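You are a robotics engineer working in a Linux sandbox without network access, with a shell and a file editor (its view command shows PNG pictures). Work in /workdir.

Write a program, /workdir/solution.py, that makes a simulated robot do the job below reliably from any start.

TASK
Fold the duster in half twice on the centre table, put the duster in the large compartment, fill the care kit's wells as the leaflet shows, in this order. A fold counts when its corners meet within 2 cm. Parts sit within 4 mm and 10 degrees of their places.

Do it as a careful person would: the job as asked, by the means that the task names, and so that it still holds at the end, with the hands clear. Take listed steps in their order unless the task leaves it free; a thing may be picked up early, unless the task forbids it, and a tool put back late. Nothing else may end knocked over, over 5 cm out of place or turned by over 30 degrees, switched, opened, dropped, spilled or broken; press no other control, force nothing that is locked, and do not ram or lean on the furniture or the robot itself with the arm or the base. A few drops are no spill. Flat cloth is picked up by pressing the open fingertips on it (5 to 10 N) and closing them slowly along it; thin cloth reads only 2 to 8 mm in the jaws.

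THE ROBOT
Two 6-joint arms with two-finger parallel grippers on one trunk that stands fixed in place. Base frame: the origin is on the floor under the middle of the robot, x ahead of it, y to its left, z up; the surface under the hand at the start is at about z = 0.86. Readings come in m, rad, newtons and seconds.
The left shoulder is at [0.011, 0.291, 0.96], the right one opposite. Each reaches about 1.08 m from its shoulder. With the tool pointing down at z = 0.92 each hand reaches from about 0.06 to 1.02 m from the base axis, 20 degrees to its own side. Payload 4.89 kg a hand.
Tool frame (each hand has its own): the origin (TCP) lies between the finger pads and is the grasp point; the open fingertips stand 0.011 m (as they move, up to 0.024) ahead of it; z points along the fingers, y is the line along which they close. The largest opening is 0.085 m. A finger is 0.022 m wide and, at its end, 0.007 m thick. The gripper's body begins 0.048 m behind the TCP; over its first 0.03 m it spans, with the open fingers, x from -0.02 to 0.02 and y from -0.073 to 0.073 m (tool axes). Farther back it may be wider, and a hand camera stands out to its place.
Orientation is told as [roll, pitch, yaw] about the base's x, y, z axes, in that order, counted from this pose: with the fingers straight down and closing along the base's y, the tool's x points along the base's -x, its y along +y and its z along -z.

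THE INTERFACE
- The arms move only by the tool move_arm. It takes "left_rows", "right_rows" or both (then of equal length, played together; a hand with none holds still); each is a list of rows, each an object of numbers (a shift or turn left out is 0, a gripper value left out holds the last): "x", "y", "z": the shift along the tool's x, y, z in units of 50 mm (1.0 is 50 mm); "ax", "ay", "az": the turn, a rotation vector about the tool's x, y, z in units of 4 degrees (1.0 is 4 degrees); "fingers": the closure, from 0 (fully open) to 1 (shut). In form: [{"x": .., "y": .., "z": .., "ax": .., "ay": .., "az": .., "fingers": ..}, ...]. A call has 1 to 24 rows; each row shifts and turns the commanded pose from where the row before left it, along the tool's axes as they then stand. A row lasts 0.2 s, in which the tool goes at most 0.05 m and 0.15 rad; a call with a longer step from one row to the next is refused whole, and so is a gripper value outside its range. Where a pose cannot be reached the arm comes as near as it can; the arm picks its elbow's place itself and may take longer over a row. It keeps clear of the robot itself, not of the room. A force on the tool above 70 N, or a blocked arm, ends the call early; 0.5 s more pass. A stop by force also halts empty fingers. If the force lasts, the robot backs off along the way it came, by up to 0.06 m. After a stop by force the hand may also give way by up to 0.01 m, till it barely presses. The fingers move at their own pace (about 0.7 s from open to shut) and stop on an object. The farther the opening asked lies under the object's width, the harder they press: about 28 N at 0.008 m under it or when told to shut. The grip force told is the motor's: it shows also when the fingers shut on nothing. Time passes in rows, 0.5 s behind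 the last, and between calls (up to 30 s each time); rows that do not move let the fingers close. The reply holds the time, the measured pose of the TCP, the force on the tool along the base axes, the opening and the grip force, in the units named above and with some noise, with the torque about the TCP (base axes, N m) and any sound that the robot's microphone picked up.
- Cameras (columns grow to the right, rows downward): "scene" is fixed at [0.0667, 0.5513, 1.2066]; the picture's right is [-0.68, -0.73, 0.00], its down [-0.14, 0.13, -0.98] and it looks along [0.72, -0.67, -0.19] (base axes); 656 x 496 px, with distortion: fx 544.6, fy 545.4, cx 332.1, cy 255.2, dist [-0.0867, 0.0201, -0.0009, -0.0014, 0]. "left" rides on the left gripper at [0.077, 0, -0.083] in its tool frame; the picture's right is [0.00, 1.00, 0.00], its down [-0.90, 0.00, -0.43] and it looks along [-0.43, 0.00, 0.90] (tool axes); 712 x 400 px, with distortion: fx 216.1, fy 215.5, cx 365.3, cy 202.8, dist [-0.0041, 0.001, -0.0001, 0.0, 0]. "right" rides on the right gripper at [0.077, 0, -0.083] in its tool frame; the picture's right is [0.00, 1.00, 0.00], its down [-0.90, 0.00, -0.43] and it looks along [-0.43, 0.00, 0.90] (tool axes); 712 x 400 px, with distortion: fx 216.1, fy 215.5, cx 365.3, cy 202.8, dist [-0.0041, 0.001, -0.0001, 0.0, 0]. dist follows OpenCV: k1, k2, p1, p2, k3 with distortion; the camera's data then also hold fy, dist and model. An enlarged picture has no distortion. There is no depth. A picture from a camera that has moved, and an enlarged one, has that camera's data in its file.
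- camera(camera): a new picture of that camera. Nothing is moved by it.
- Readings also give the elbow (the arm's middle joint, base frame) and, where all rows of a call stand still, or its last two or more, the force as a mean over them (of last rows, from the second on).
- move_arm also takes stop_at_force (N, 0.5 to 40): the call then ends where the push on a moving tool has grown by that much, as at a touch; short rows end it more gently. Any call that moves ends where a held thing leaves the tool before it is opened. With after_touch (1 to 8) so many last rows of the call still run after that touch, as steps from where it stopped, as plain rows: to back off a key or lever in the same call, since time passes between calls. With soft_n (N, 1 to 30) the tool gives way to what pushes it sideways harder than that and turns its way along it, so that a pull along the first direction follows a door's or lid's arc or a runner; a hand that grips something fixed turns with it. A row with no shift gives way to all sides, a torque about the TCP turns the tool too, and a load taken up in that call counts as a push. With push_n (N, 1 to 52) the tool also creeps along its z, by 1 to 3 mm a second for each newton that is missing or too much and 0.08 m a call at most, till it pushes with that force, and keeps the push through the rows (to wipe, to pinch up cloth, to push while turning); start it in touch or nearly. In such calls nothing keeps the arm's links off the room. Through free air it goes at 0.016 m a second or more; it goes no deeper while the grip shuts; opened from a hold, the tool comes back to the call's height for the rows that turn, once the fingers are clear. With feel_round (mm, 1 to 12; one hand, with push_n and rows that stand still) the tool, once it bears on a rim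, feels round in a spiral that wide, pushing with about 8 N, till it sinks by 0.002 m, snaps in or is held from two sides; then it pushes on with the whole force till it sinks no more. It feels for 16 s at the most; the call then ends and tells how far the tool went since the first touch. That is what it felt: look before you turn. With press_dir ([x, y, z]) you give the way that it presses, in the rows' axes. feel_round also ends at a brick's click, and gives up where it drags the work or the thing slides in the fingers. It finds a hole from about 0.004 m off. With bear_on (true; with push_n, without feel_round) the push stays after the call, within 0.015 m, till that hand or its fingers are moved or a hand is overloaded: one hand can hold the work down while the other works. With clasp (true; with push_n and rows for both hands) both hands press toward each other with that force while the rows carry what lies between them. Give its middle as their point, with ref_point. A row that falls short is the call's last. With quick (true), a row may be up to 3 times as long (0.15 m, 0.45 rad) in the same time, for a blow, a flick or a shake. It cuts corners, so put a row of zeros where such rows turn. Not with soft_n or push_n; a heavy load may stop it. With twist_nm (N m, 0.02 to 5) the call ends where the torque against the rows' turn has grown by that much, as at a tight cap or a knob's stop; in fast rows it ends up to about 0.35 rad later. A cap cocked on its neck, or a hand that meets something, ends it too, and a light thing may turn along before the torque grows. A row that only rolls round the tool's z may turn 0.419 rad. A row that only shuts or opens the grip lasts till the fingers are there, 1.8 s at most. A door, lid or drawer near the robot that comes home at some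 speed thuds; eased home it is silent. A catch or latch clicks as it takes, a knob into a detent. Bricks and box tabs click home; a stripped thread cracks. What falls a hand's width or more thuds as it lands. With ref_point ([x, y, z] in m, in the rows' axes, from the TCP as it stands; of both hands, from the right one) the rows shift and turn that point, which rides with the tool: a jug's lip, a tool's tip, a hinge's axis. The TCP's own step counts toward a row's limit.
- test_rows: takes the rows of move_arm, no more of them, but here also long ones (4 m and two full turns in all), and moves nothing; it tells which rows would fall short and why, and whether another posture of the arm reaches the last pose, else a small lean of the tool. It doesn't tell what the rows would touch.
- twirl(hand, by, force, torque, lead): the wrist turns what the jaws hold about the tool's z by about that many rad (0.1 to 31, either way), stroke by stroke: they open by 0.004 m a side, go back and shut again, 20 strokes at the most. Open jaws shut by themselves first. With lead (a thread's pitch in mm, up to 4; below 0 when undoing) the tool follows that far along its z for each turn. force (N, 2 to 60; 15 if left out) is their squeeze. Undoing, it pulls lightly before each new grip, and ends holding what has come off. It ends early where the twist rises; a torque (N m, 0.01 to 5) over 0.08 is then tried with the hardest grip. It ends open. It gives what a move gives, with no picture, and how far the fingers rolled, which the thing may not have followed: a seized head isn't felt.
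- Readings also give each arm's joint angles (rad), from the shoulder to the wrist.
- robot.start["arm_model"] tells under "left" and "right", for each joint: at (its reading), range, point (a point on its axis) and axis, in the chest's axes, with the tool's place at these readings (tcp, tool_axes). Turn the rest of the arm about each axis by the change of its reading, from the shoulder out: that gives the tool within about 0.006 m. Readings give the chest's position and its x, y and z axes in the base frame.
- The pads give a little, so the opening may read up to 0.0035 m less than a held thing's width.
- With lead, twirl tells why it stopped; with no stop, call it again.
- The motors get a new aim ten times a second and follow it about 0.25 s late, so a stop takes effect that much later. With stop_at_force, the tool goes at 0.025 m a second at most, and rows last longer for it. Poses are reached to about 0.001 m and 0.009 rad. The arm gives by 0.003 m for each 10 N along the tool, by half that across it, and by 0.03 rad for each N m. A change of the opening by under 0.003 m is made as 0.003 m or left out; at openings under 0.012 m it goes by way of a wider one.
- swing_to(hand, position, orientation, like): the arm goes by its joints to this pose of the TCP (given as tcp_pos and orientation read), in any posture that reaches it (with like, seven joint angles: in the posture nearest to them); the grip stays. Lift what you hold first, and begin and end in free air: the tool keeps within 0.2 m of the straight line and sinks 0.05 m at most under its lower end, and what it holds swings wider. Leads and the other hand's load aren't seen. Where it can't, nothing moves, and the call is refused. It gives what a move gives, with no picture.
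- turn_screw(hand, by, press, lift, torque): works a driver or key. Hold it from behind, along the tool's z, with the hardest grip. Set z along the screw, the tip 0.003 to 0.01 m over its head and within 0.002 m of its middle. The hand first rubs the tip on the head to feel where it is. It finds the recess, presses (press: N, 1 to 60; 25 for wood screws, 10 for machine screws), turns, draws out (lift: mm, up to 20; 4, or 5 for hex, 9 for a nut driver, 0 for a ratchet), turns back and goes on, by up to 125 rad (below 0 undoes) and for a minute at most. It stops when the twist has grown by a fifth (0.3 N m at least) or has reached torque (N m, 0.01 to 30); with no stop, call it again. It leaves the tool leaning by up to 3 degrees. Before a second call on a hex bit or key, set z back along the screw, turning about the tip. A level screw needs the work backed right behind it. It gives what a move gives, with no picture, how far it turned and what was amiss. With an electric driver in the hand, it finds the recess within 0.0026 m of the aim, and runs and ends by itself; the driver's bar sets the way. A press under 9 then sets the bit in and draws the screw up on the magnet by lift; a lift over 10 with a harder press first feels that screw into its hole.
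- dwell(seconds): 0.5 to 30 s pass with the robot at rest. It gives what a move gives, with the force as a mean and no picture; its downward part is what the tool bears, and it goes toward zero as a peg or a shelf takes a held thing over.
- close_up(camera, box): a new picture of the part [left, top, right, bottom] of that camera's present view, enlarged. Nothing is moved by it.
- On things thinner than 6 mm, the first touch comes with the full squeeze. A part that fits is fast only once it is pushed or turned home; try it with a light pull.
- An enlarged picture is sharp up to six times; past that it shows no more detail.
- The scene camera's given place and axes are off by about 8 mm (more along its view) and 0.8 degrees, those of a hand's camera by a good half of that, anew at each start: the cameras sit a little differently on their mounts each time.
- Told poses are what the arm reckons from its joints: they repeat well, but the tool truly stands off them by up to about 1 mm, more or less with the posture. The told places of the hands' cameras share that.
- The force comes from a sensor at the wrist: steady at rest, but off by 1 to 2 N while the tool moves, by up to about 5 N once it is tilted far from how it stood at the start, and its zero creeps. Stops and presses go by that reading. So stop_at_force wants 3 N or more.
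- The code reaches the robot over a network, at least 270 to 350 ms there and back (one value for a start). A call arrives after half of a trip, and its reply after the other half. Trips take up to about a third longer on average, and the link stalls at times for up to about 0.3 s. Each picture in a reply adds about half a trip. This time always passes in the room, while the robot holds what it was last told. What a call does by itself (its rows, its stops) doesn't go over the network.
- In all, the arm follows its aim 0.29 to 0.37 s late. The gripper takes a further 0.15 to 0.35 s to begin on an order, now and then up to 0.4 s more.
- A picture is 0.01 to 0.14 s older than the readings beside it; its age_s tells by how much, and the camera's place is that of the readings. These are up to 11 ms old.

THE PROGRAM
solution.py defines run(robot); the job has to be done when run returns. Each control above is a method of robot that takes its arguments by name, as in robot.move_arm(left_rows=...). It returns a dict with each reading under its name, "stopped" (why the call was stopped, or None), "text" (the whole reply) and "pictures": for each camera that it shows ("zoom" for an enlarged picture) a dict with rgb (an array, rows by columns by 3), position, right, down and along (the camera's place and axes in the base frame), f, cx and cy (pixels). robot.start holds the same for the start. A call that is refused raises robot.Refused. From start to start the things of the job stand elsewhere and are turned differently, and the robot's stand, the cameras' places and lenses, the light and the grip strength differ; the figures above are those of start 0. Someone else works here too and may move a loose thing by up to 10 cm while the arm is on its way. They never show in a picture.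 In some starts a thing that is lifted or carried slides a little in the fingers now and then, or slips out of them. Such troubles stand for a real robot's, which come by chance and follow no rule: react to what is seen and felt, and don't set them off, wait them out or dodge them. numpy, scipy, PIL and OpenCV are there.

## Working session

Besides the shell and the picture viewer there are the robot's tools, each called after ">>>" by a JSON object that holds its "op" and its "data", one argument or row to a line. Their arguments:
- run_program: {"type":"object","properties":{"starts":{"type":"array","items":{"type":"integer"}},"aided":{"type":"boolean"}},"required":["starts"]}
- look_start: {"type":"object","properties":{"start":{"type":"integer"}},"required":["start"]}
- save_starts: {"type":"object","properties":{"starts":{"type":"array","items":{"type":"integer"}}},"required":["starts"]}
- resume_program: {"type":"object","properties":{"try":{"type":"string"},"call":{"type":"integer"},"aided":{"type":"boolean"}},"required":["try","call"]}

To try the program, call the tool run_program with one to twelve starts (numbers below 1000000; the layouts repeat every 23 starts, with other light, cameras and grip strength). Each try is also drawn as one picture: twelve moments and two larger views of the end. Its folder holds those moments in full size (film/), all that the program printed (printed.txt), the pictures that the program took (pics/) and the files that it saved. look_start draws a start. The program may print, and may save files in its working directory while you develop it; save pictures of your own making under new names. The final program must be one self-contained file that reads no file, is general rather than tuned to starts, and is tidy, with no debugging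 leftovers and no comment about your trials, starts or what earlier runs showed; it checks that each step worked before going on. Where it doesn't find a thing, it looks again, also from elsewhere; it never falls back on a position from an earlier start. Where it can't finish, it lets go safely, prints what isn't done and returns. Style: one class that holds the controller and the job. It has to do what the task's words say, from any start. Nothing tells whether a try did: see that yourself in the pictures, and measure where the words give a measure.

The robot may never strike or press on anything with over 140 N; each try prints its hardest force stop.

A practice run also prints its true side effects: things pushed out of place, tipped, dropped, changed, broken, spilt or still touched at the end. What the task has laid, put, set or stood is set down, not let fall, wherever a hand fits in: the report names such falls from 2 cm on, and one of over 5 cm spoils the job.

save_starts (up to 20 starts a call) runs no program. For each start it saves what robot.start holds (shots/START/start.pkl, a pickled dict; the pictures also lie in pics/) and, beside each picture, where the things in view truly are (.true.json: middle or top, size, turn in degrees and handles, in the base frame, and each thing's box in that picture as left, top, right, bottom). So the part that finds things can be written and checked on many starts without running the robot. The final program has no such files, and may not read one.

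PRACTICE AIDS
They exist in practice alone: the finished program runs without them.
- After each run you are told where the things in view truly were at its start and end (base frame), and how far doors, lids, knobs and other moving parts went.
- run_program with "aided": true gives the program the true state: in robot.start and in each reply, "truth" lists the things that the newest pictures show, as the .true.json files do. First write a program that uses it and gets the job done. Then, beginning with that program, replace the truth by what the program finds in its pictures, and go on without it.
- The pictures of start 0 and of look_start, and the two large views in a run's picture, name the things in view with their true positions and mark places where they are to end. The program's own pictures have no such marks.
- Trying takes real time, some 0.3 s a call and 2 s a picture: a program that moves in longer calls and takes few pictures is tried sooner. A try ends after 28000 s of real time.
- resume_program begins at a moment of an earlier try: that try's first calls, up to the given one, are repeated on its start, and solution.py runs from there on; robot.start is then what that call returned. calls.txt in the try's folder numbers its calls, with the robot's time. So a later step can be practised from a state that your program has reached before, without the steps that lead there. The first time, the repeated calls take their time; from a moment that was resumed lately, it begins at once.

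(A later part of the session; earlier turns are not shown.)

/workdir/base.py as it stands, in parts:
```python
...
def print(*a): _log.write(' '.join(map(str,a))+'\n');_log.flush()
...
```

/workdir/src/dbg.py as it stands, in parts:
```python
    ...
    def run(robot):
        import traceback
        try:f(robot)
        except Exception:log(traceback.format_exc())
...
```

```bash
cd /workdir; cat src/40_parts.py
```

```text
    # ---- handling the parts ----

    def grips(self, name):
        """Ways to hold a part, cheapest first: (cost, lean from its axis, its foot and its axis in the tool frame)."""
        radius, _, body, _ = PARTS[name]["shape"][0]
        tip, length = tip_ahead(2 * radius), self.length(name)
        heights = np.arange(0.0005, length, 0.001)
        options = []
        for lean, height, beyond in itertools.product(np.radians([0, 10, 20, 30, 38, 45, 52, 75, 90, 105]),
                                                      np.arange(0.01, body - 0.005, 0.004), (0.0, 0.005, 0.01)):
            for side in (1, -1) if lean else (1,):
                axis = vec(side * np.sin(lean), 0, -np.cos(lean))
                foot = vec(0, 0, tip - beyond) - height * axis
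                x, _, z = (foot + heights[:, None] * axis).T
                held = heights[(np.abs(x) < 0.0105) & (z < tip) & (z > tip - 0.037) & (heights < body)]
                fouls = (np.abs(x) < 0.02 + radius) & (z - radius * np.sin(lean) < tip - np.where(heights < body, 0.04, 0.056))
                if len(held) >= 10 and not fouls.any() and (beyond == 0 or lean > 0.6):
                    cost = 0.06 * max(22 - len(held), 0) + 15 * abs(held.mean() - 0.45 * length)
                    options.append((cost + (2 * lean if lean < 0.6 else abs(lean - (0.8 if lean < 1 else 1.57))), lean, foot, axis))
        return sorted(options, key=lambda option: option[0])

    @staticmethod
    def holds(grip, foot, axis, spins):
        """Tool poses, one for each spin about its axis, that hold a part at the given pose in the given grip."""
        first = unit(np.cross(vec(1, 0, 0), axis) if abs(axis[0]) < 0.7 else np.cross(UP, axis))
        first = unit(np.cross(UP, axis)) if abs(axis[2]) < 0.5 else first
        closing = turn(np.outer(spins, axis)) @ first
        world = tool_axes(np.broadcast_to(axis, closing.shape), closing)
        axes = world @ tool_axes(grip[3], vec(0, 1, 0)).T
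        return foot - axes @ grip[2], axes

    def load_of(self, name, grip):
        """Points round a part, in the tool frame, for keeping it clear of things."""
        ring = turn(np.outer(np.arange(8) * np.pi / 4, grip[3])) @ vec(0, 1, 0)
        points = np.vstack([grip[2] + height * grip[3] + radius * ring for radius, low, high, _ in PARTS[name]["shape"]
                            for height in np.linspace(low, high, 3)])
        return np.column_stack([points, np.zeros(len(points))])

    def best_hold(self, name, grip, foot, axis, spare, at_well=False):
        """The cost and the spin of the best way to stand at a part's pose, with the fingers so much wider than it."""
        spins = np.arange(36) * np.pi / 18 if abs(axis[2]) > 0.5 else vec(0, np.pi)
        points, axes = self.holds(grip, foot, axis, spins)
        good = axes[:, 2, 2] < -0.57
        for rise in (0.0, 0.045):
            good &= self.reachable("right", points + rise * UP, axes, STRETCH + 0.004 * (rise > 0))
        if not good.any():
            return np.inf, 0.0
        spins, points, axes = spins[good], points[good], axes[good]
        opening = 2 * PARTS[name]["shape"][0][0] + spare
        floors = [self.clearance("right", points, axes, size, list(self.parts)) for size in (opening, opening - spare)]
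        around = np.min([self.clearance("right", points + rise * UP, axes, opening, [name, *self.fixtures])
                         for rise in (0.0, 0.02, 0.045)], 0)
        cost = (3 * np.clip(1 - around / 0.008, 0, 1) + 0.3 * np.clip(1 - np.min(floors, 0) / 0.003, 0, 1)
                + (0.5 if at_well else 0.2) * (1 + axes[:, 0, 0]) + 0.1 * np.abs(self.skeleton("right", points, axes)["roll"]))
        cost[(around < 0.001) | (np.min(floors, 0) < 0.0005)] = np.inf
        return cost.min(), spins[np.argmin(cost)]

    def free_spots(self, name, origin, lying):
        """Level places away from the duster's side where a part can be put down, the nearest and roomiest first."""
        near, far, right, left = self.board
        radius = self.length(name) / 2 if lying else PARTS[name]["shape"][0][0]
        local = grid((near + 0.012, far - 0.1, right - 0.14, left - 0.12), 0.012, 0).reshape(-1, 3)
        level = ~inside(local, self.board, radius + 0.02)
        if not lying:
            level |= inside(local, self.board, -radius - 0.008) & ~inside(local, CASE_AREA, radius + 0.012)
        spots = self.placed(local[level & (local[:, 0] > near + radius)])
        spots[:, 2] = self.support(spots)
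        room = np.minimum(self.distance(spots + 0.015 * UP, [name, *self.fixtures]) - radius, 0.05)
        cost = np.linalg.norm(spots - origin, axis=1) - 12 * room
        chosen = []
        for index in np.argsort(cost):
            if room[index] > 0.02 and all(np.linalg.norm(spots[index] - other) > 0.05 for other in chosen):
                chosen.append(spots[index])
        return chosen[:5]

    def plan_move(self, name, to_well):
        """How to take a part nearer to its well: straight in, else stood up, else laid with its top toward the robot."""
        radius = PARTS[name]["shape"][0][0]
        part = self.held_pose() if self.grip else self.parts[name]
        toward = -heading(self.case[2])
        beds = [spot + radius * UP - toward * self.length(name) / 2 for spot in self.free_spots(name, part["foot"], True)]
        for at_well, least, most, feet, axis in ((True, 0.0, 0.6, [self.well(name)] if to_well else [], UP),
                                                 (False, 0.0, 1.0, self.free_spots(name, part["foot"], False), UP),
                                                 (False, 1.0, 2.0, beds, toward)):
            best = {"cost": np.inf}
            for grip in [self.grip] if self.grip else self.grips(name):
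                if feet and grip[0] < best["cost"] and least <= grip[1] < most:
                    taking, spin = (0.0, 0.0) if self.grip else self.best_hold(name, grip, part["foot"], part["axis"], TAKING_ROOM)
                    for rank, foot in enumerate(feet if grip[0] + taking < best["cost"] else ()):
                        putting, end_spin = self.best_hold(name, grip, foot, axis, LEAVING_ROOM, at_well)
                        cost = grip[0] + taking + putting + 0.2 * rank
                        if cost < best["cost"]:
                            best = {"cost": cost, "grip": grip, "spin": spin, "at_well": at_well,
                                    "foot": foot, "axis": axis, "end_spin": end_spin}
            if best["cost"] < np.inf:
                return best
        raise Trouble("no way to take hold of the " + name)

    def hold_pose(self, plan, part, spin):
        points, axes = self.holds(plan["grip"], part["foot"], part["axis"], [plan[spin]])
        return points[0], axes[0]

    def hover(self, pose, opening, skip=()):
        """The lowest pose straight above the given one that is well clear of everything."""
        points = pose[0] + np.outer(np.arange(0.015, 0.16, 0.005), UP)
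        axes = np.broadcast_to(pose[1], (len(points), 3, 3))
        free = self.clearance("right", points, axes, opening, skip) > 0.013
        if self.load["right"] is None:
            free &= self.clearance("right", points, axes, 0.01, skip) > 0.013
        return self.within_reach("right", points[len(free) - np.argmin(free[::-1]) if not free.all() else 0], pose[1])

    def all_in_place(self, view, but):
        """Whether the loose parts that a view shows are where they were last seen."""
        for name, part in self.parts.items():
            if name != but and name not in self.seated and np.linalg.norm(self.middle(name) - self.middle(but)) < 0.16:
                pose, masks = (part["foot"], part["axis"]), [self.unhidden(view, name)]
                if self.evidence(name, [view], masks, pose[0][None], pose[1][None], 0.002)[1][0] > 0.7:
                    if self.fit_part(name, [view], masks, *pose, firm=True)["mark"] < 0.6 * SURE:
                        return False
        return True

    def approach(self, name, to_well):
        """Brings the hand over a part, confirms by sight where it is, and returns the plan for moving it."""
        for attempt in range(5):
            if name not in self.parts:
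                self.survey()
            if name not in self.parts:
                raise Trouble("the " + name + " was not found")
            plan, before = self.plan_move(name, to_well), self.parts[name]
            self.travel({"right": self.hover(self.hold_pose(plan, before, "spin"), FULL_OPENING)}, FULL_OPENING)
            undisturbed = attempt > 0 or self.all_in_place(self.picture("right"), name)
            view = self.close_up("right", self.middle(name) + (self.length(name) / 2 + 0.015) * CORNERS)
            level = before["axis"][2] > 0.9999 or abs(before["axis"][2]) < 0.01
            part = self.fit_part(name, [view], [self.unhidden(view, name)], before["foot"], before["axis"], firm=level)
            log("approach", name, plan["at_well"], plan["cost"], "lean", plan["grip"][1], "foot", plan["grip"][2], undisturbed, part["mark"], self.err(name, part))
            if part["mark"] < SURE or not undisturbed:
                del self.parts[name]
                continue
            self.parts[name] = part
            if np.linalg.norm(part["foot"] - before["foot"]) < 0.006:
                return plan
        raise Trouble("the " + name + " could not be seen clearly")

    def gripping(self, name):
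        return abs(self.width("right") - 2 * PARTS[name]["shape"][0][0] + 0.001) < 0.0045

    def steer(self, offset, goal):
        """Shifts the right hand sideways till the readings put a point of the tool frame over the goal."""
        for _ in range(3):
            point, axes = self.pose("right")
            miss = at_height(goal - point - axes @ offset, 0)
            if np.linalg.norm(miss) < 0.0003:
                break
            self.shift(["right"], miss)

    def take(self, name, plan):
        point, axes = self.hold_pose(plan, self.parts[name], "spin")
        width = 2 * PARTS[name]["shape"][0][0]
        above = self.hover((point, axes), width + TAKING_ROOM)[0]
        self.move([{"right": (above, axes)}], opening=width + TAKING_ROOM)
        stop = self.move([{"right": (point, axes)}], 0.006, stop_at_force=6)
        if stop and np.linalg.norm(self.pose("right")[0] - point) > 0.003:
            raise Trouble("the fingers met something above the " + name)
        self.steer(plan["grip"][2], self.parts[name]["foot"])
        self.stay(["right"], 3, np.linspace(width + 0.006, width - 0.01, 3))
        self.call("dwell", seconds=0.5)
        log("took", name, "width", self.width("right"), "force", vec(*self.state["right_contact_force"]), stop)
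        if not self.gripping(name):
            raise Trouble("the " + name + " is not in the fingers")
        point, axes = self.pose("right")
        foot, axis = (self.parts[name]["foot"] - point) @ axes, self.parts[name]["axis"] @ axes
        self.grip = plan["grip"] = *plan["grip"][:2], foot * vec(1, 0, 1), unit(axis * vec(1, 0, 1))
        self.load["right"] = self.load_of(name, plan["grip"])
        del self.parts[name]

    def held_pose(self):
        point, axes = self.pose("right")
        return {"foot": point + axes @ self.grip[2], "axis": axes @ self.grip[3]}

    def sight_well(self, name, plan):
        """Measures the case anew from over the well, so that the arm's own small errors drop out."""
        view = self.close_up("right", self.well(name) + vec(-0.025, 0, PLATE - CASE_FLOOR) + vec(0.05, 0.08, 0) * CORNERS)
        self.parts[name] = self.held_pose()
        case, fit = self.fit_wells([view], self.case, reaches=(0.003, 0.0015, 0.001))
        del self.parts[name]
        log("sight", name, fit, (self.placed(vec(*PARTS[name]["well"], 0), case) - self.well(name))[:2] * 1000, "inhand", self.err(name, self.held_pose()))
        if fit < 0.5:
            raise Trouble("the wells are not where they were")
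        plan["foot"] = self.placed(vec(*PARTS[name]["well"], CASE_FLOOR), case)

    def lower(self, plan):
        """Lowers the held part till it touches; returns how far above its goal its foot should then be."""
        down = self.held_pose()["foot"][2] - plan["foot"][2] + 0.003
        stop = self.shift(["right"], -down * UP, step=0.004, stop_at_force=4)
        log("lower", stop, (self.held_pose()["foot"] - plan["foot"]) * 1000, vec(*self.state["right_contact_force"]))
        return self.held_pose()["foot"][2] - plan["foot"][2]

    def put(self, name, plan):
        """Carries the held part to its goal, sets it down and lets go."""
        pose = self.hold_pose(plan, plan, "end_spin")
        self.travel({"right": self.hover(pose, self.width("right"))}, step=0.03)
        if plan["at_well"]:
            self.sight_well(name, plan)
        self.move([{"right": (at_height(self.hold_pose(plan, plan, "end_spin")[0], self.aim["right"][0][2]), pose[1])}])
        self.shift(["right"], min(plan["foot"][2] + (0.025 if plan["at_well"] else 0.012) - self.held_pose()["foot"][2], 0) * UP,
                   step=0.005, stop_at_force=4)
        self.steer(plan["grip"][2], plan["foot"])
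        if not self.gripping(name):
            raise Trouble("the " + name + " slipped from the fingers")
        if self.lower(plan) > 0.008 and plan["at_well"]:
            self.stay(["right"], 3, push_n=5, feel_round=4, press_dir=(-UP @ self.aim["right"][1]).tolist())
            log("feel", self.state["text"][:300], (self.held_pose()["foot"] - plan["foot"]) * 1000)
            if self.held_pose()["foot"][2] > PLATE - 0.004:
                raise Trouble("the " + name + " does not go into its well")
            self.lower(plan)
        self.let_go(name, {"foot": plan["foot"], "axis": plan["axis"]})

    def let_go(self, name, part):
        opening = 2 * PARTS[name]["shape"][0][0] + LEAVING_ROOM
        self.stay(["right"], 4, np.minimum(opening, np.linspace(opening - 0.006, opening + 0.003, 4)))
        self.grip = self.load["right"] = None
        self.parts[name] = part
        point, axes = self.hover(self.aim["right"], opening)
        self.move([{"right": (self.aim["right"][0] + 0.015 * UP, self.aim["right"][1])}, {"right": (point, axes)}], 0.012)

    def sits(self, name, view):
        """Whether a view shows a part standing in its well."""
        self.seated.add(name)
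        part = self.fit_part(name, [view], [self.unhidden(view, name)], self.well(name), UP, firm=True)
        log("sits", name, part["mark"], (part["foot"] - self.well(name)) * 1000, self.err(name, part))
        if part["mark"] < 0.8 * SURE or np.linalg.norm(part["foot"] - self.well(name)) > 0.0035:
            self.seated.discard(name)
        return name in self.seated

    def recover(self, name):
        """After a trouble: puts down what is still held, draws the hand back and forgets where the part is."""
        try:
            if self.grip and self.gripping(name):
                self.shift(["right"], 0.02 * UP, step=0.01)
                self.put(name, self.plan_move(name, False))
                return
        except Trouble:
            if self.gripping(name):
                self.shift(["right"], (TABLE - self.held_pose()["foot"][2]) * UP, step=0.005, stop_at_force=4)
        self.grip = self.load["right"] = None
        self.stay(["right"], 3, min(max(self.width("right"), 2 * PARTS[name]["shape"][0][0] + LEAVING_ROOM), FULL_OPENING))
        point, axes = self.aim["right"]
        self.move([{"right": self.within_reach("right", at_height(point, max(point[2], 1.02)), axes)}], 0.02)
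        self.parts.pop(name, None)

    def move_part(self, name, to_well):
        """One move of a part toward its well; tells whether it went as planned."""
        try:
            plan = self.approach(name, to_well)
            self.take(name, plan)
            self.put(name, plan)
            if plan["at_well"]:
                self.stay(["right"], 3, FULL_OPENING if self.clearance("right", *(a[None] for a in self.aim["right"]), FULL_OPENING)[0] > 0.005 else None)
                if not self.sits(name, self.close_up("right", self.middle(name) + (self.length(name) / 2 + 0.015) * CORNERS)):
                    raise Trouble("the " + name + " does not sit in its well")
            return True
        except Trouble as trouble:
            log("TROUBLE", trouble)
            self.recover(name)
            return False

    def fill_wells(self):
        for name in PARTS:
            for _ in range(8):
                if name not in self.seated:
                    self.move_part(name, True)
```

```bash
cd /workdir; for s in 0; do echo == $s; grep -E '^ *[0-9]+ ' runs/012_start$s/log.txt | cut -c1-190 | head -90; done
```

```text
== 0
  30 case [0.78, -0.2204, -0.0016] [-0.182, 0.114, -0.222, 0.222] [0.0023, -0.0006, -0.0005, -0.0066, -0.0068, -0.0019] [183.0, 177.0, 169.0]
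  78 polish 0.706 err [0.5, -0.1, 0.0] tilt 0/0
  78 pin tube 0.6824 err [0.9, -0.4, -0.0] tilt 0/0
  78 pick tin 0.8112 err [0.7, -0.3, 0.0] tilt 0/0
  78 brush 0.3798 err [0.9, -0.9, -0.5] tilt 0/0
  78 fret oil 0.6863 err [0.7, -0.1, 0.0] tilt 0/0
  78 slide 0.861 err [1.1, -0.8, -0.0] tilt 90/90
  78 lube stick 0.5593 err [-0.1, -0.5, 0.0] tilt 90/90
  78 wax pot 0.827 err [0.5, -1.0, 0.0] tilt 0/0
  88 approach fret oil True 0.1908 lean 0.0 foot [0.0, 0.0, 0.053] True 0.4269 err [1.9, 0.9, 0.0] tilt 0/0
 110 approach fret oil True 0.1908 lean 0.0 foot [0.0, 0.0, 0.053] True 0.4182 err [1.9, 0.8, 0.0] tilt 0/0
 132 approach fret oil True 0.1908 lean 0.0 foot [0.0, 0.0, 0.053] True 0.4025 err [1.9, 0.9, 0.0] tilt 0/0
 190 approach fret oil True 0.1908 lean 0.0 foot [0.0, 0.0, 0.053] True 0.4031 err [1.8, 0.8, 0.0] tilt 0/0
 212 approach fret oil True 0.1908 lean 0.0 foot [0.0, 0.0, 0.053] True 0.421 err [1.7, 0.9, 0.0] tilt 0/0
 212 TROUBLE the fret oil could not be seen clearly
 237 approach fret oil True 0.1908 lean 0.0 foot [0.0, 0.0, 0.053] True 0.3716 err [1.7, 0.9, 0.0] tilt 0/0
 260 approach fret oil True 0.1908 lean 0.0 foot [0.0, 0.0, 0.053] True 0.4165 err [1.8, 0.7, 0.0] tilt 0/0
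 282 approach fret oil True 0.1908 lean 0.0 foot [0.0, 0.0, 0.053] True 0.4043 err [1.7, 1.2, 0.0] tilt 0/0
 304 approach fret oil True 0.1908 lean 0.0 foot [0.0, 0.0, 0.053] True 0.42 err [1.9, 0.8, 0.0] tilt 0/0
 325 approach fret oil True 0.1908 lean 0.0 foot [0.0, 0.0, 0.053] True 0.3864 err [1.4, 0.8, 0.0] tilt 0/0
 325 TROUBLE the fret oil could not be seen clearly
 352 approach fret oil True 0.2244 lean 0.0 foot [0.0, 0.0, 0.049] True 0.5631 err [1.7, -0.7, 0.0] tilt 0/0
 361 took fret oil width 0.026 force [-0.8, 0.0, 0.9] None
 365 sight fret oil 1.0 [0.2384, 0.4417] inhand err [1.5, -0.1, 0.1] tilt 0/0
 374 lower stopped in row 8 (right hand): the force on the tool changed by as much as was asked; the commanded pose now lies on the row's line, as far along as the tool got [0.0818, -0.3457,
 381 sits fret oil 0.7172 [0.3109, 0.408, 0.0001] err [1.1, -0.1, 0.0] tilt 0/0
 385 approach polish True 0.3315 lean 0.0 foot [0.0, 0.0, 0.0683] True 0.3634 err [2.0, 0.4, 0.0] tilt 0/0
 444 approach polish True 0.3315 lean 0.0 foot [0.0, 0.0, 0.0683] True 0.371 err [2.3, 0.6, 0.0] tilt 0/0
 501 approach polish True 0.3315 lean 0.0 foot [0.0, 0.0, 0.0683] True 0.3622 err [2.2, 0.5, 0.0] tilt 0/0
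 556 approach polish True 0.3315 lean 0.0 foot [0.0, 0.0, 0.0683] True 0.3834 err [2.2, 0.8, 0.0] tilt 0/0
 577 approach polish True 0.3315 lean 0.0 foot [0.0, 0.0, 0.0683] True 0.3919 err [2.3, 0.8, 0.0] tilt 0/0
 577 TROUBLE the polish could not be seen clearly
 599 approach polish True 0.3316 lean 0.0 foot [0.0, 0.0, 0.0683] True 0.3967 err [2.1, 0.6, 0.0] tilt 0/0
 658 approach polish True 0.3316 lean 0.0 foot [0.0, 0.0, 0.0683] True 0.3907 err [2.4, 0.6, 0.0] tilt 0/0
 678 approach polish True 0.3315 lean 0.0 foot [0.0, 0.0, 0.0683] True 0.3633 err [2.2, 0.6, 0.0] tilt 0/0
 700 approach polish True 0.3315 lean 0.0 foot [0.0, 0.0, 0.0683] True 0.3634 err [2.0, 0.4, 0.0] tilt 0/0
 720 approach polish True 0.3315 lean 0.0 foot [0.0, 0.0, 0.0683] True 0.3949 err [2.3, 0.6, 0.0] tilt 0/0
 720 TROUBLE the polish could not be seen clearly
 743 approach polish True 0.3315 lean 0.0 foot [0.0, 0.0, 0.0683] True 0.391 err [2.1, 0.7, 0.0] tilt 0/0
 763 approach polish True 0.3315 lean 0.0 foot [0.0, 0.0, 0.0683] True 0.3721 err [2.4, 0.4, 0.0] tilt 0/0
 784 approach polish True 0.3315 lean 0.0 foot [0.0, 0.0, 0.0683] True 0.3684 err [2.1, 0.6, 0.0] tilt 0/0
 803 approach polish True 0.3315 lean 0.0 foot [0.0, 0.0, 0.0683] True 0.3754 err [2.2, 0.6, 0.0] tilt 0/0
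 825 approach polish True 0.3315 lean 0.0 foot [0.0, 0.0, 0.0683] True 0.3891 err [2.3, 0.7, 0.0] tilt 0/0
 825 TROUBLE the polish could not be seen clearly
 846 approach polish True 0.3315 lean 0.0 foot [0.0, 0.0, 0.0683] True 0.3665 err [2.5, 0.6, 0.0] tilt 0/0
 866 approach polish True 0.3315 lean 0.0 foot [0.0, 0.0, 0.0683] True 0.3661 err [2.1, 0.7, 0.0] tilt 0/0
 885 approach polish True 0.3315 lean 0.0 foot [0.0, 0.0, 0.0683] True 0.3651 err [2.3, 0.5, 0.0] tilt 0/0
 905 approach polish True 0.3315 lean 0.0 foot [0.0, 0.0, 0.0683] True 0.3658 err [2.3, 0.5, 0.0] tilt 0/0
 924 approach polish True 0.3315 lean 0.0 foot [0.0, 0.0, 0.0683] True 0.3674 err [2.1, 0.5, 0.0] tilt 0/0
 924 TROUBLE the polish could not be seen clearly
 947 approach polish True 0.3315 lean 0.0 foot [0.0, 0.0, 0.0683] True 0.3716 err [2.2, 0.6, 0.0] tilt 0/0
 966 approach polish True 0.3315 lean 0.0 foot [0.0, 0.0, 0.0683] True 0.3591 err [2.0, 0.6, 0.0] tilt 0/0
 986 approach polish True 0.3315 lean 0.0 foot [0.0, 0.0, 0.0683] True 0.3832 err [2.2, 0.7, 0.0] tilt 0/0
1005 approach polish True 0.3315 lean 0.0 foot [0.0, 0.0, 0.0683] True 0.3585 err [2.1, 0.5, 0.0] tilt 0/0
1024 approach polish True 0.3315 lean 0.0 foot [0.0, 0.0, 0.0683] True 0.3613 err [2.2, 0.8, 0.0] tilt 0/0
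1024 TROUBLE the polish could not be seen clearly
1047 approach polish True 0.3315 lean 0.0 foot [0.0, 0.0, 0.0683] True 0.3742 err [2.1, 0.5, 0.0] tilt 0/0
1069 approach polish True 0.3315 lean 0.0 foot [0.0, 0.0, 0.0683] True 0.3706 err [2.2, 0.7, 0.0] tilt 0/0
1089 approach polish True 0.3315 lean 0.0 foot [0.0, 0.0, 0.0683] True 0.3697 err [2.3, 0.5, 0.0] tilt 0/0
1109 approach polish True 0.3315 lean 0.0 foot [0.0, 0.0, 0.0683] True 0.4062 err [2.4, 0.5, 0.0] tilt 0/0
1130 approach polish True 0.3316 lean 0.0 foot [0.0, 0.0, 0.0683] True 0.3546 err [2.4, 0.7, 0.0] tilt 0/0
1130 TROUBLE the polish could not be seen clearly
1153 approach polish True 0.3316 lean 0.0 foot [0.0, 0.0, 0.0683] True 0.3717 err [2.2, 0.5, 0.0] tilt 0/0
1174 approach polish True 0.3315 lean 0.0 foot [0.0, 0.0, 0.0683] True 0.3569 err [2.0, 0.6, 0.0] tilt 0/0
1194 approach polish True 0.3315 lean 0.0 foot [0.0, 0.0, 0.0683] True 0.3676 err [2.2, 0.6, 0.0] tilt 0/0
1215 approach polish True 0.3315 lean 0.0 foot [0.0, 0.0, 0.0683] True 0.3694 err [2.1, 0.5, 0.0] tilt 0/0
1234 approach polish True 0.3315 lean 0.0 foot [0.0, 0.0, 0.0683] True 0.3594 err [2.0, 0.6, 0.0] tilt 0/0
1234 TROUBLE the polish could not be seen clearly
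1256 approach polish True 0.3315 lean 0.0 foot [0.0, 0.0, 0.0683] True 0.3596 err [2.4, 0.7, 0.0] tilt 0/0
1276 approach polish True 0.3316 lean 0.0 foot [0.0, 0.0, 0.0683] True 0.3617 err [2.1, 0.8, 0.0] tilt 0/0
1295 approach polish True 0.3315 lean 0.0 foot [0.0, 0.0, 0.0683] True 0.3717 err [2.1, 0.7, 0.0] tilt 0/0
1316 approach polish True 0.3315 lean 0.0 foot [0.0, 0.0, 0.0683] True 0.3861 err [2.2, 0.5, 0.0] tilt 0/0
1336 approach polish True 0.3315 lean 0.0 foot [0.0, 0.0, 0.0683] True 0.3694 err [2.3, 0.5, 0.0] tilt 0/0
1336 TROUBLE the polish could not be seen clearly
1343 approach slide False 0.8219 lean 0.9076 foot [0.0142, 0.0, 0.0293] True 0.87 err [1.0, 0.3, -0.0] tilt 90/90
1355 took slide width 0.0232 force [-0.9, -2.8, 1.9] None
1367 lower stopped in row 4 (right hand): the force on the tool changed by as much as was asked; the commanded pose now lies on the row's line, as far along as the tool got [-0.184, -0.3346,
1375 approach slide True 0.2542 lean 0.0 foot [0.0, 0.0, 0.0492] True 0.5315 err [2.0, 0.3, 0.0] tilt 0/0
1388 took slide width 0.0237 force [-0.4, -0.5, 0.8] None
1391 sight slide 0.977 [0.1661, 0.3147] inhand err [1.7, -0.8, -0.1] tilt 0/0
1397 lower stopped in row 8 (right hand): the force on the tool changed by as much as was asked; the commanded pose now lies on the row's line, as far along as the tool got [0.0084, -0.2527,
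1403 sits slide 0.78 [-0.7583, 0.3616, 0.0] err [1.0, -0.1, 0.0] tilt 0/0
1406 approach brush True 0.1855 lean 0.0 foot [0.0, 0.0, 0.0495] True 0.2443 err [2.5, 0.1, -0.5] tilt 0/0
1426 approach brush True 0.1855 lean 0.0 foot [0.0, 0.0, 0.0495] True 0.266 err [2.4, 0.3, -0.5] tilt 0/0
1445 approach brush True 0.1854 lean 0.0 foot [0.0, 0.0, 0.0495] True 0.2478 err [2.3, 0.2, -0.5] tilt 0/0
1464 approach brush True 0.1855 lean 0.0 foot [0.0, 0.0, 0.0495] True 0.2458 err [2.2, 0.2, -0.5] tilt 0/0
1484 approach brush True 0.1854 lean 0.0 foot [0.0, 0.0, 0.0495] True 0.2631 err [2.2, 0.3, -0.5] tilt 0/0
1484 TROUBLE the brush could not be seen clearly
1508 approach brush True 0.1855 lean 0.0 foot [0.0, 0.0, 0.0495] True 0.247 err [2.4, 0.4, -0.5] tilt 0/0
1564 approach brush True 0.1854 lean 0.0 foot [0.0, 0.0, 0.0495] True 0.2391 err [2.4, 0.1, -0.5] tilt 0/0
```

```bash
cd /workdir; ls runs/012_start0/pics | head -50; ls runs/012_start0/pics | wc -l; head -40 runs/012_start0/calls.txt | cut -c1-150; cat mont.py; cat ds.py
```

```text
000_left.json
000_left.png
000_right.json
000_right.png
000_scene.json
000_scene.png
005_zoom.json
005_zoom.png
009_zoom.json
009_zoom.png
012_zoom.json
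012_zoom.png
016_zoom.json
016_zoom.png
020_zoom.json
020_zoom.png
024_zoom.json
024_zoom.png
028_zoom.json
028_zoom.png
031_zoom.json
031_zoom.png
035_zoom.json
035_zoom.png
039_zoom.json
039_zoom.png
043_zoom.json
043_zoom.png
046_zoom.json
046_zoom.png
050_zoom.json
050_zoom.png
054_zoom.json
054_zoom.png
057_zoom.json
057_zoom.png
061_zoom.json
061_zoom.png
064_right.json
064_right.png
065_zoom.json
065_zoom.png
068_zoom.json
068_zoom.png
072_zoom.json
072_zoom.png
076_zoom.json
076_zoom.png
079_zoom.json
079_zoom.png
1636
1 2.1 s move_arm
2 4.3 s move_arm
3 5.7 s dwell
4 5.9 s close_up
5 10.1 s move_arm
6 11.3 s dwell
7 11.6 s close_up
8 14.6 s move_arm
9 15.8 s dwell
10 16.1 s close_up
11 18.4 s move_arm
12 19.7 s dwell
13 20.0 s close_up
14 23.6 s move_arm
15 24.8 s dwell
16 25.1 s close_up
17 28.6 s move_arm
18 29.9 s dwell
19 30.2 s close_up
20 32.5 s move_arm
21 33.7 s dwell
22 34.0 s close_up
23 36.2 s move_arm
24 37.6 s dwell
25 37.9 s close_up
26 40.0 s move_arm
27 41.3 s dwell
28 41.6 s close_up
29 50.2 s move_arm
30 51.5 s dwell
31 51.8 s close_up
32 54.2 s move_arm
33 55.5 s dwell
34 55.8 s close_up
35 58.3 s move_arm
36 59.6 s dwell
37 59.9 s close_up
38 65.3 s move_arm
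39 66.6 s dwell
40 66.9 s close_up
import sys,glob,cv2,numpy as np
# usage: mont.py out cols scale files...
out,cols,sc=sys.argv[1],int(sys.argv[2]),float(sys.argv[3]);fs=sys.argv[4:]
ims=[]
for f in fs:
    im=cv2.imread(f);im=cv2.resize(im,None,fx=sc,fy=sc,interpolation=cv2.INTER_AREA)
    cv2.putText(im,f.split('/')[1][-8:]+' '+f.split('/')[-1][:-4] if f.startswith('runs') else f.split('/')[-1][:-4],(3,12),0,0.4,(0,255,255),1);ims.append(im)
H=max(i.shape[0] for i in ims);W=max(i.shape[1] for i in ims)
ims=[cv2.copyMakeBorder(i,0,H-i.shape[0],0,W-i.shape[1],0) for i in ims]
while len(ims)%cols:ims.append(np.zeros_like(ims[0]))
cv2.imwrite(out,np.vstack([np.hstack(ims[i:i+cols]) for i in range(0,len(ims),cols)]))
import pickle,numpy as np,cv2
S=[0,1,2,5,6,8,9,13,14,15,20,22]
def D(s):return pickle.load(open(f'/workdir/runs/010_start{s}/out.pkl','rb'))
def mont(out,ims,cols,scale=1):
    h=max(i.shape[0] for i in ims);w=max(i.shape[1] for i in ims);rows=-(-len(ims)//cols)
    M=np.zeros((rows*h,cols*w,3),np.uint8)
    for k,i in enumerate(ims):
        if i.ndim==2:i=np.dstack([i]*3)
        M[k//cols*h:k//cols*h+i.shape[0],k%cols*w:k%cols*w+i.shape[1]]=np.clip(i,0,255)
    if scale!=1:M=cv2.resize(M,None,fx=scale,fy=scale,interpolation=cv2.INTER_AREA)
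    cv2.imwrite('/workdir/v/'+out+'.png',M[...,::-1])
```

```bash
cd /workdir; grep -n "camera$" runs/012_start0/calls.txt | head -30; cat runs/012_start0/pics/065_zoom.json | head -c 1200
```

```text
51:51 88.1 s camera
130:130 237.1 s camera
188:188 351.8 s camera
207:207 384.9 s camera
328:328 599.4 s camera
407:407 743.6 s camera
465:465 846.4 s camera
523:523 946.9 s camera
581:581 1047.0 s camera
639:639 1153.2 s camera
697:697 1256.3 s camera
746:746 1343.3 s camera
764:764 1375.4 s camera
783:783 1406.5 s camera
841:841 1507.9 s camera
920:920 1643.7 s camera
1020:1020 1825.1 s camera
1120:1120 2001.1 s camera
1220:1220 2178.1 s camera
1320:1320 2352.9 s camera
1399:1399 2493.8 s camera
1448:1448 2581.2 s camera
1467:1467 2613.1 s camera
1487:1487 2645.0 s camera
1506:1506 2676.6 s camera
1526:1526 2706.7 s camera
1569:1569 2783.8 s camera
1619:1619 2874.0 s camera
1638:1638 2905.0 s camera
1801:1801 3182.3 s camera
{"position": [0.5679, -0.2727, 1.0765], "right": [-0.6417, 0.7669, 0.0017], "down": [0.6926, 0.5785, 0.4309], "along": [0.3295, 0.2777, -0.9024], "f": 375.0, "cx": 354.7, "cy": 186.1, "age_s": 0.046}
```

```bash
cd /workdir; python3 - <<'E'
import glob,re
calls=[l.split() for l in open('runs/012_start0/calls.txt')]
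fs=sorted(glob.glob('runs/012_start0/pics/*_right.png'),key=lambda f:int(f.split('/')[-1].split('_')[0]))
print([f.split('/')[-1] for f in fs])
E
```

```text
['000_right.png', '064_right.png', '158_right.png', '221_right.png', '241_right.png', '371_right.png', '453_right.png', '514_right.png', '574_right.png', '634_right.png', '694_right.png', '753_right.png', '804_right.png', '822_right.png', '842_right.png', '901_right.png', '982_right.png', '1084_right.png', '1185_right.png', '1287_right.png', '1389_right.png', '1469_right.png', '1518_right.png', '1538_right.png', '1558_right.png', '1577_right.png', '1597_right.png', '1641_right.png', '1691_right.png', '1711_right.png', '1875_right.png', '2040_right.png', '2204_right.png', '2369_right.png']
```

```bash
cd /workdir; P=runs/012_start0/pics; python3 mont.py v/a.png 3 0.7 $P/064_right.png $P/065_zoom.png $P/242_zoom.png $P/823_zoom.png $P/843_zoom.png $P/1470_zoom.png
```

```text
(no output)
```

View /workdir/v/a.png

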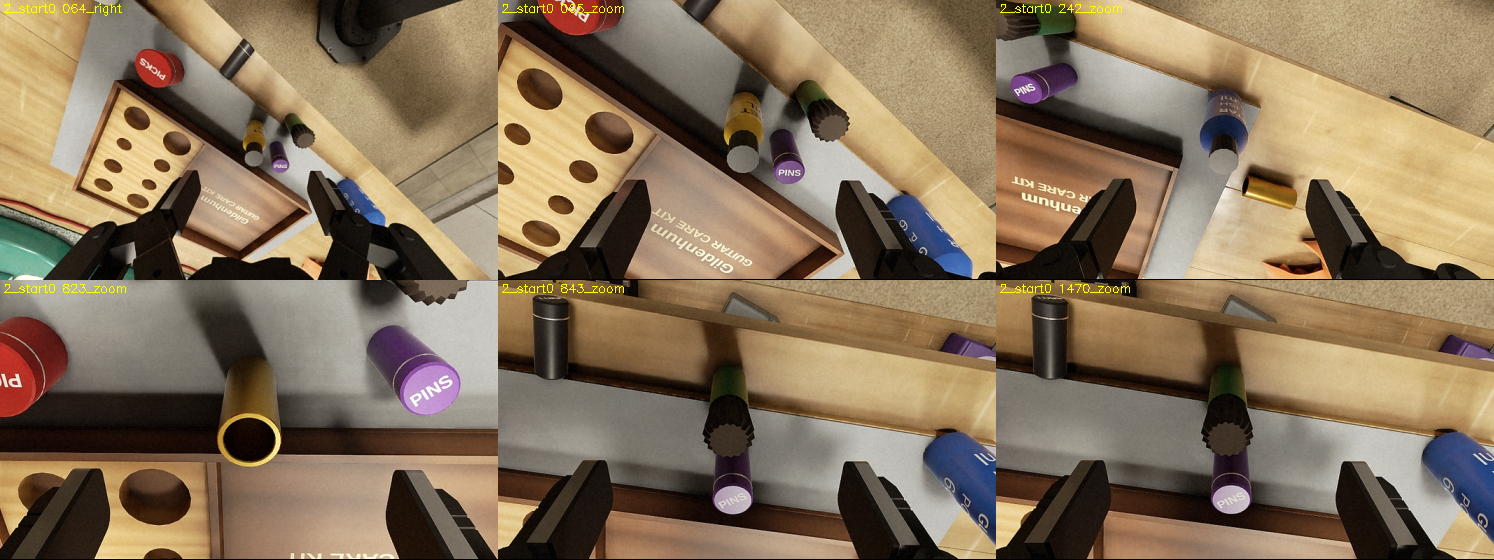

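```bash
cd /workdir; grep -E '^ *[0-9]+ ' runs/012_start0/log.txt | sed 's/stopped in row.*tool got/STOP/' | awk '$1>2480' | grep -v 'approach.* 0\.[0-3][0-9]* err' | cut -c1-170 | head -60
```

```text
2575 TROUBLE the brush could not be seen clearly
2581 approach lube stick False 0.7474 lean 0.7854 foot [-0.0099, 0.0, 0.0335] True 0.5065 err [3.1, 0.2, 0.0] tilt 90/90
2593 took lube stick width 0.0176 force [-1.1, -3.6, 3.9] None
2605 lower None [0.4, -0.3, -3.1] [1.3, 1.5, -1.5]
2613 approach lube stick True 0.3619 lean 0.0 foot [0.0, 0.0, 0.0496] True 0.8294 err [0.9, 0.2, -0.0] tilt 0/0
2623 took lube stick width 0.0176 force [-0.4, -0.6, 1.1] None
2626 sight lube stick 1.0 [0.3484, 0.4036] inhand err [1.3, 0.3, 0.1] tilt 1/0
2635 lower STOP [-0.0821, 0.5796, 0.1009] [-0.4, -0.9, 2.2]
2642 sits lube stick 0.3609 [-0.4998, 0.982, -0.0] err [0.3, 0.6, -0.0] tilt 0/0
2645 approach pin tube True 0.2377 lean 0.0 foot [0.0, 0.0, 0.0494] True 0.5289 err [1.9, 0.4, -0.0] tilt 0/0
2657 took pin tube width 0.022 force [-0.4, -0.1, 1.8] None
2661 sight pin tube 0.9516 [0.3214, 0.4607] inhand err [1.4, -0.5, -0.3] tilt 0/0
2667 lower STOP [0.0847, -0.174, -0.2998] [-0.2, -0.7, 1.8]
2674 sits pin tube 0.5822 [-0.114, 0.4754, 0.0] err [1.8, 0.1, 0.0] tilt 0/0
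2676 approach wax pot True 0.896 lean 0.0 foot [0.0, 0.0, 0.0446] True 0.6413 err [1.4, -0.1, 0.0] tilt 0/0
2688 took wax pot width 0.03 force [-0.3, -0.9, 1.0] None
2691 sight wax pot 0.8611 [0.3479, 0.2342] inhand err [1.2, 0.1, -0.2] tilt 0/0
2698 lower STOP [0.379, -0.1241, -0.2003] [-0.7, -0.8, 1.8]
2704 sits wax pot 0.5303 [0.5607, 0.2558, 0.0] err [1.3, -0.1, 0.0] tilt 0/0
2706 approach pick tin True 1.1843 lean 0.0 foot [0.0, 0.0, 0.0441] True 0.9624 err [1.9, -0.3, -0.0] tilt 0/0
2715 took pick tin width 0.0351 force [-0.2, -1.0, 1.3] None
2718 sight pick tin 0.45 [0.0783, 0.0987] inhand err [1.4, -0.8, 0.6] tilt 0/0
2718 TROUBLE the wells are not where they were
2784 approach pick tin True 3.3 lean 0.0 foot [0.0, 0.0, 0.0441] True 0.5622 err [0.7, 5.0, 6.4] tilt 0/27
2792 took pick tin width 0.0368 force [0.5, 1.1, 0.4] None
2794 sight pick tin 0.55 [0.1349, -0.1266] inhand err [-2.2, 5.5, 3.7] tilt 20/0
2802 lower STOP [0.1, 0.2, 17.9] [-1.4, -0.8, 2.3]
2814 feel time_s: 2814.0
2814 TROUBLE the pick tin does not go into its well
2874 approach pick tin False 3.3 lean 1.309 foot [-0.0213, 0.0, 0.0278] True 0.6243 err [0.9, 2.5, 1.0] tilt 45/111
2886 took pick tin width 0.0349 force [0.7, 0.8, -0.2] STOP
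2899 lower STOP [-0.1, -0.4, 19.2] [-0.3, -1.1, 4.4]
3124 TROUBLE the pick tin could not be seen clearly
3409 TROUBLE the pick tin could not be seen clearly
3678 TROUBLE the pick tin could not be seen clearly
3945 TROUBLE the pick tin could not be seen clearly
4206 TROUBLE the pick tin could not be seen clearly
4213 done {'slide', 'lube stick', 'wax pot', 'pin tube', 'fret oil'} 3681.9
```

```bash
cd /workdir; grep -E '^ *[0-9]+ ' runs/012_start22/log.txt | sed 's/stopped in row.*tool got/STOP/' | awk '$1>80' | grep -v 'approach.* 0\.[0-3][0-9]* err' | cut -c1-170 | head -50
```

```text
  98 approach fret oil True 0.1245 lean 0.0 foot [0.0, 0.0, 0.049] True 0.451 err [0.7, -0.9, 0.0] tilt 0/0
 108 took fret oil width 0.0261 force [-0.2, -0.1, 0.2] None
 112 sight fret oil 0.8929 [0.0876, 0.3294] inhand err [-1.0, -0.9, 23.5] tilt 12/0
 120 lower STOP [-0.4, 0.2, 35.1] [0.6, 0.4, 0.2]
 135 feel time_s: 134.8
 135 TROUBLE the fret oil does not go into its well
 194 TROUBLE the fret oil was not found
 320 TROUBLE the fret oil was not found
 628 TROUBLE the fret oil was not found
 686 TROUBLE the fret oil was not found
 809 TROUBLE the fret oil was not found
 989 TROUBLE the fret oil was not found
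1239 TROUBLE the fret oil was not found
1251 approach polish True 0.2279 lean 0.0 foot [0.0, 0.0, 0.0683] True 0.4531 err [1.2, -0.9, 0.0] tilt 0/0
1261 took polish width 0.0331 force [0.8, -0.4, -0.3] None
1266 sight polish 0.881 [0.1, 2.0] inhand err [1.2, -0.5, 0.3] tilt 1/0
1272 lower STOP [-0.3563, -0.1327, -0.0006] [-0.2, -0.1, 0.6]
1279 sits polish 0.5156 [0.1, 1.5, 0.0] err [1.4, -1.1, 0.0] tilt 0/0
1282 approach slide True 0.2861 lean 0.0 foot [0.0, 0.0, 0.0492] False 0.4143 err [-1.5, -1.6, -0.0] tilt 0/0
1461 approach slide True 0.2861 lean 0.0 foot [0.0, 0.0, 0.0492] True 0.4792 err [0.6, -0.5, -0.0] tilt 0/0
1474 took slide width 0.0242 force [0.8, 0.1, -0.2] None
1477 sight slide 0.9888 [0.5, 1.9] inhand err [0.4, -0.3, -0.2] tilt 0/0
1486 lower STOP [-0.2832, 0.2644, 0.3989] [0.6, 0.1, 0.8]
1493 sits slide 0.6958 [-0.0016, 1.3863, 0.0] err [-0.0, -1.1, 0.0] tilt 0/0
1497 approach brush False 1.0173 lean 0.9076 foot [0.0205, 0.0, 0.0395] True 0.8239 err [0.7, -1.1, -0.5] tilt 89/90
1506 took brush width 0.0207 force [-0.2, 0.8, 0.0] None
1515 lower STOP [0.1487, 0.4862, 0.6601] [0.7, 0.2, 1.6]
1523 approach brush True 0.1976 lean 0.0 foot [0.0, 0.0, 0.0495] True 0.492 err [-0.0, -1.4, -0.5] tilt 0/0
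1535 took brush width 0.0218 force [1.0, 0.5, 0.1] None
1538 sight brush 1.0 [-0.1, 1.7] inhand err [-0.0, -0.9, -1.1] tilt 0/0
1545 lower STOP [0.0714, -0.0353, -0.2051] [0.7, 0.5, 1.5]
1552 sits brush 0.0825 [1.2674, 0.9465, 0.0] err [1.5, -1.5, -0.5] tilt 0/0
1552 TROUBLE the brush does not sit in its well
1607 TROUBLE the brush was not found
1668 TROUBLE the brush was not found
1730 TROUBLE the brush was not found
1796 TROUBLE the brush was not found
1860 TROUBLE the brush was not found
1923 TROUBLE the brush was not found
1938 approach lube stick False 0.789 lean 0.7854 foot [-0.0099, 0.0, 0.0335] True 0.5665 err [2.4, -0.6, -0.0] tilt 90/90
1950 took lube stick width 0.0175 force [0.3, 0.6, 0.5] None
1961 lower None [-0.2, -0.5, -1.9] [-1.0, -0.1, 2.2]
1968 approach lube stick True 0.3646 lean 0.0 foot [0.0, 0.0, 0.0496] True 0.6464 err [1.2, -0.7, -0.0] tilt 0/0
1977 took lube stick width 0.0175 force [1.0, 0.2, 0.1] None
1980 TROUBLE the arm was stopped: stopped in row 11 (right hand): the held thing left the tool; the commanded pose is now the measured one
2314 TROUBLE the lube stick could not be seen clearly
2600 approach lube stick False 1.8 lean 1.309 foot [-0.0328, 0.0, 0.0324] True 0.4245 err [0.9, 0.7, 2.2] tilt 65/56
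2668 TROUBLE the lube stick could not be seen clearly
2809 approach lube stick False 1.8 lean 1.309 foot [-0.0328, 0.0, 0.0324] True 0.4128 err [1.0, 0.7, 2.6] tilt 65/56
2883 approach lube stick False 1.7 lean 1.309 foot [-0.0328, 0.0, 0.0324] True 0.4098 err [0.9, 0.3, 3.5] tilt 65/56
```

```bash
cd /workdir; ls runs/012_start22 runs/012_start22/film; cat runs/012_start22/printed.txt | head; ls runs | tail -8; grep -n "" runs/012_start22/calls.txt | sed -n '50,75p' | cut -d: -f2 | tr '\n' ';'; for s in 1 6; do echo == $s;  grep -E '^ *[0-9]+ ' runs/012_start$s/log.txt | grep -E 'sight|sits|feel|TROUBLE' | grep -v 'could not be seen' | uniq -f1 | cut -c1-120 | head -30; done
```

```text
runs/012_start22:
calls.txt
film
film.png
log.txt
pics
printed.txt
solution.py

runs/012_start22/film:
00_0s.png
01_80s.png
02_204s.png
03_415s.png
04_800s.png
05_1100s.png
06_1679s.png
07_2314s.png
08_3001s.png
09_3509s.png
10_4096s.png
11_4735s.png
011_start0
011_start1
011_start22
011_start6
012_start0
012_start1
012_start22
012_start6
50 87.8 s dwell;51 88.1 s close_up;52 97.5 s move_arm;53 97.8 s close_up;54 99.9 s move_arm;55 103.6 s move_arm;56 104.8 s move_arm;57 106.5 s move_arm;58 107.8 s dwell;59 111.8 s move_arm;60 112.1 s close_up;61 113.4 s move_arm;62 114.8 s move_arm;63 115.9 s move_arm;64 117.0 s move_arm;65 118.1 s move_arm;66 119.5 s move_arm;67 134.8 s move_arm;68 136.2 s move_arm;69 138.3 s move_arm;70 140.2 s move_arm;71 142.8 s move_arm;72 144.8 s move_arm;73 146.1 s dwell;74 146.4 s close_up;75 148.6 s move_arm;== 1
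 165 sight fret oil 0.8953 [0.5782, 0.7371] inhand err [1.9, 0.4, -0.1] tilt 0/0
 178 sits fret oil 0.4443 [1.0809, 0.5036, 0.0001] err [2.5, -0.0, 0.0] tilt 0/0
 198 sight polish 0.9706 [-0.1116, 0.0161] inhand err [2.6, -0.5, -0.8] tilt 1/0
 214 sits polish 0.3873 [0.8237, 0.3607, -0.0001] err [2.8, -1.2, -0.0] tilt 0/0
2326 sight brush 0.9884 [0.3599, -0.1533] inhand err [0.5, -0.1, -0.3] tilt 0/0
2342 sits brush 0.1308 [1.7, -1.3, 0.0] err [2.7, -0.4, -0.5] tilt 0/0
2342 TROUBLE the brush does not sit in its well
2394 TROUBLE the brush was not found
2808 sight lube stick 1.0 [0.7878, -0.2178] inhand err [1.8, -0.7, -0.5] tilt 1/0
2824 sits lube stick 0.549 [0.0685, -0.6636, -0.0] err [1.5, -0.4, -0.0] tilt 0/0
2842 sight pin tube 0.9355 [0.0288, -0.5543] inhand err [1.7, -0.4, 0.1] tilt 0/0
2870 feel time_s: 2870.4
2878 sits pin tube 0.5819 [-1.2, 2.0, 0.0] err [1.7, -0.7, 0.0] tilt 0/0
2929 sight wax pot 0.8378 [-1.8, 2.5] inhand err [1.4, 0.0, -0.1] tilt 0/0
2944 sits wax pot 0.585 [-1.4, 2.7, 0.0] err [1.0, -0.6, 0.0] tilt 0/0
2962 sight pick tin 0.75 [-2.1, 2.3] inhand err [1.5, 0.8, -1.4] tilt 0/0
2975 feel time_s: 2974.8
2983 sits pick tin 0.4675 [-0.0, 3.8, -0.0] err [1.9, 0.5, -0.0] tilt 0/0
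2983 TROUBLE the pick tin does not sit in its well
3126 TROUBLE the pick tin is not in the fingers
== 6
1022 sight polish 1.0 [0.1721, 0.2841] inhand err [1.5, -0.7, -0.4] tilt 1/0
1039 sits polish 0.4841 [0.1758, 0.1965, 0.0] err [1.6, -1.1, 0.0] tilt 0/0
1062 sight slide 0.977 [0.7891, -0.2497] inhand err [1.1, -0.3, -0.1] tilt 1/0
1076 sits slide 0.7162 [0.7046, -0.6776, 0.0] err [0.8, -0.6, 0.0] tilt 0/0
1102 sight brush 0.9692 [0.104, -0.1063] inhand err [-0.0, -0.3, -0.7] tilt 0/0
1119 sits brush 0.0756 [2.4, -0.6, 0.0] err [1.8, -1.5, -0.5] tilt 0/0
1119 TROUBLE the brush does not sit in its well
1169 TROUBLE the brush was not found
3819 sight pin tube 0.9882 [0.2079, -0.4282] inhand err [1.7, -0.2, -0.5] tilt 1/0
3835 sits pin tube 0.5919 [-0.2595, -0.8814, 0.0001] err [1.1, -1.5, 0.0] tilt 0/0
3893 sight wax pot 0.8485 [0.9307, -0.5934] inhand err [0.9, -0.3, -0.3] tilt 0/0
3910 sits wax pot 0.6258 [0.503, -0.8938, 0.0] err [0.6, -1.3, 0.0] tilt 0/0
3967 sight pick tin 0.3 [-0.6, -1.6] inhand err [1.7, -1.3, 0.8] tilt 0/0
3967 TROUBLE the wells are not where they were
5688 sight pick tin 0.55 [0.3075, -1.2694] inhand err [-4.1, 1.8, 2.6] tilt 22/0
5709 feel time_s: 5708.9
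5717 sits pick tin 0.9035 [-1.9, 1.0, -0.0] err [0.5, -1.4, -6.0] tilt 31/0
```

```bash
cd /workdir; ls runs/012_start22/pics | grep png | sort -n | sed -n '18,30p' | tr '\n' ' '; python3 - <<'E'
import glob,subprocess
fs=sorted(glob.glob('runs/012_start22/pics/*.png'),key=lambda f:int(f.split('/')[-1].split('_')[0]))
f=[x for x in fs if 66<=int(x.split('/')[-1].split('_')[0])<=92][:4]
g=sorted(glob.glob('runs/012_start0/film/*.png'))
print(f,g)
subprocess.run(['python3','mont.py','v/a.png','3','0.65']+f+g[7:9])
E
```

```text
053_zoom.png 057_zoom.png 060_zoom.png 064_zoom.png 067_zoom.png 076_zoom.png 093_zoom.png 096_zoom.png 100_zoom.png 104_zoom.png 107_zoom.png 111_zoom.png 114_zoom.png ['runs/012_start22/pics/067_zoom.png', 'runs/012_start22/pics/076_zoom.png'] ['runs/012_start0/film/00_0s.png', 'runs/012_start0/film/01_77s.png', 'runs/012_start0/film/02_190s.png', 'runs/012_start0/film/03_410s.png', 'runs/012_start0/film/04_787s.png', 'runs/012_start0/film/05_1080s.png', 'runs/012_start0/film/06_1475s.png', 'runs/012_start0/film/07_2012s.png', 'runs/012_start0/film/08_2746s.png', 'runs/012_start0/film/09_3207s.png', 'runs/012_start0/film/10_3743s.png', 'runs/012_start0/film/11_4213s.png']
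```

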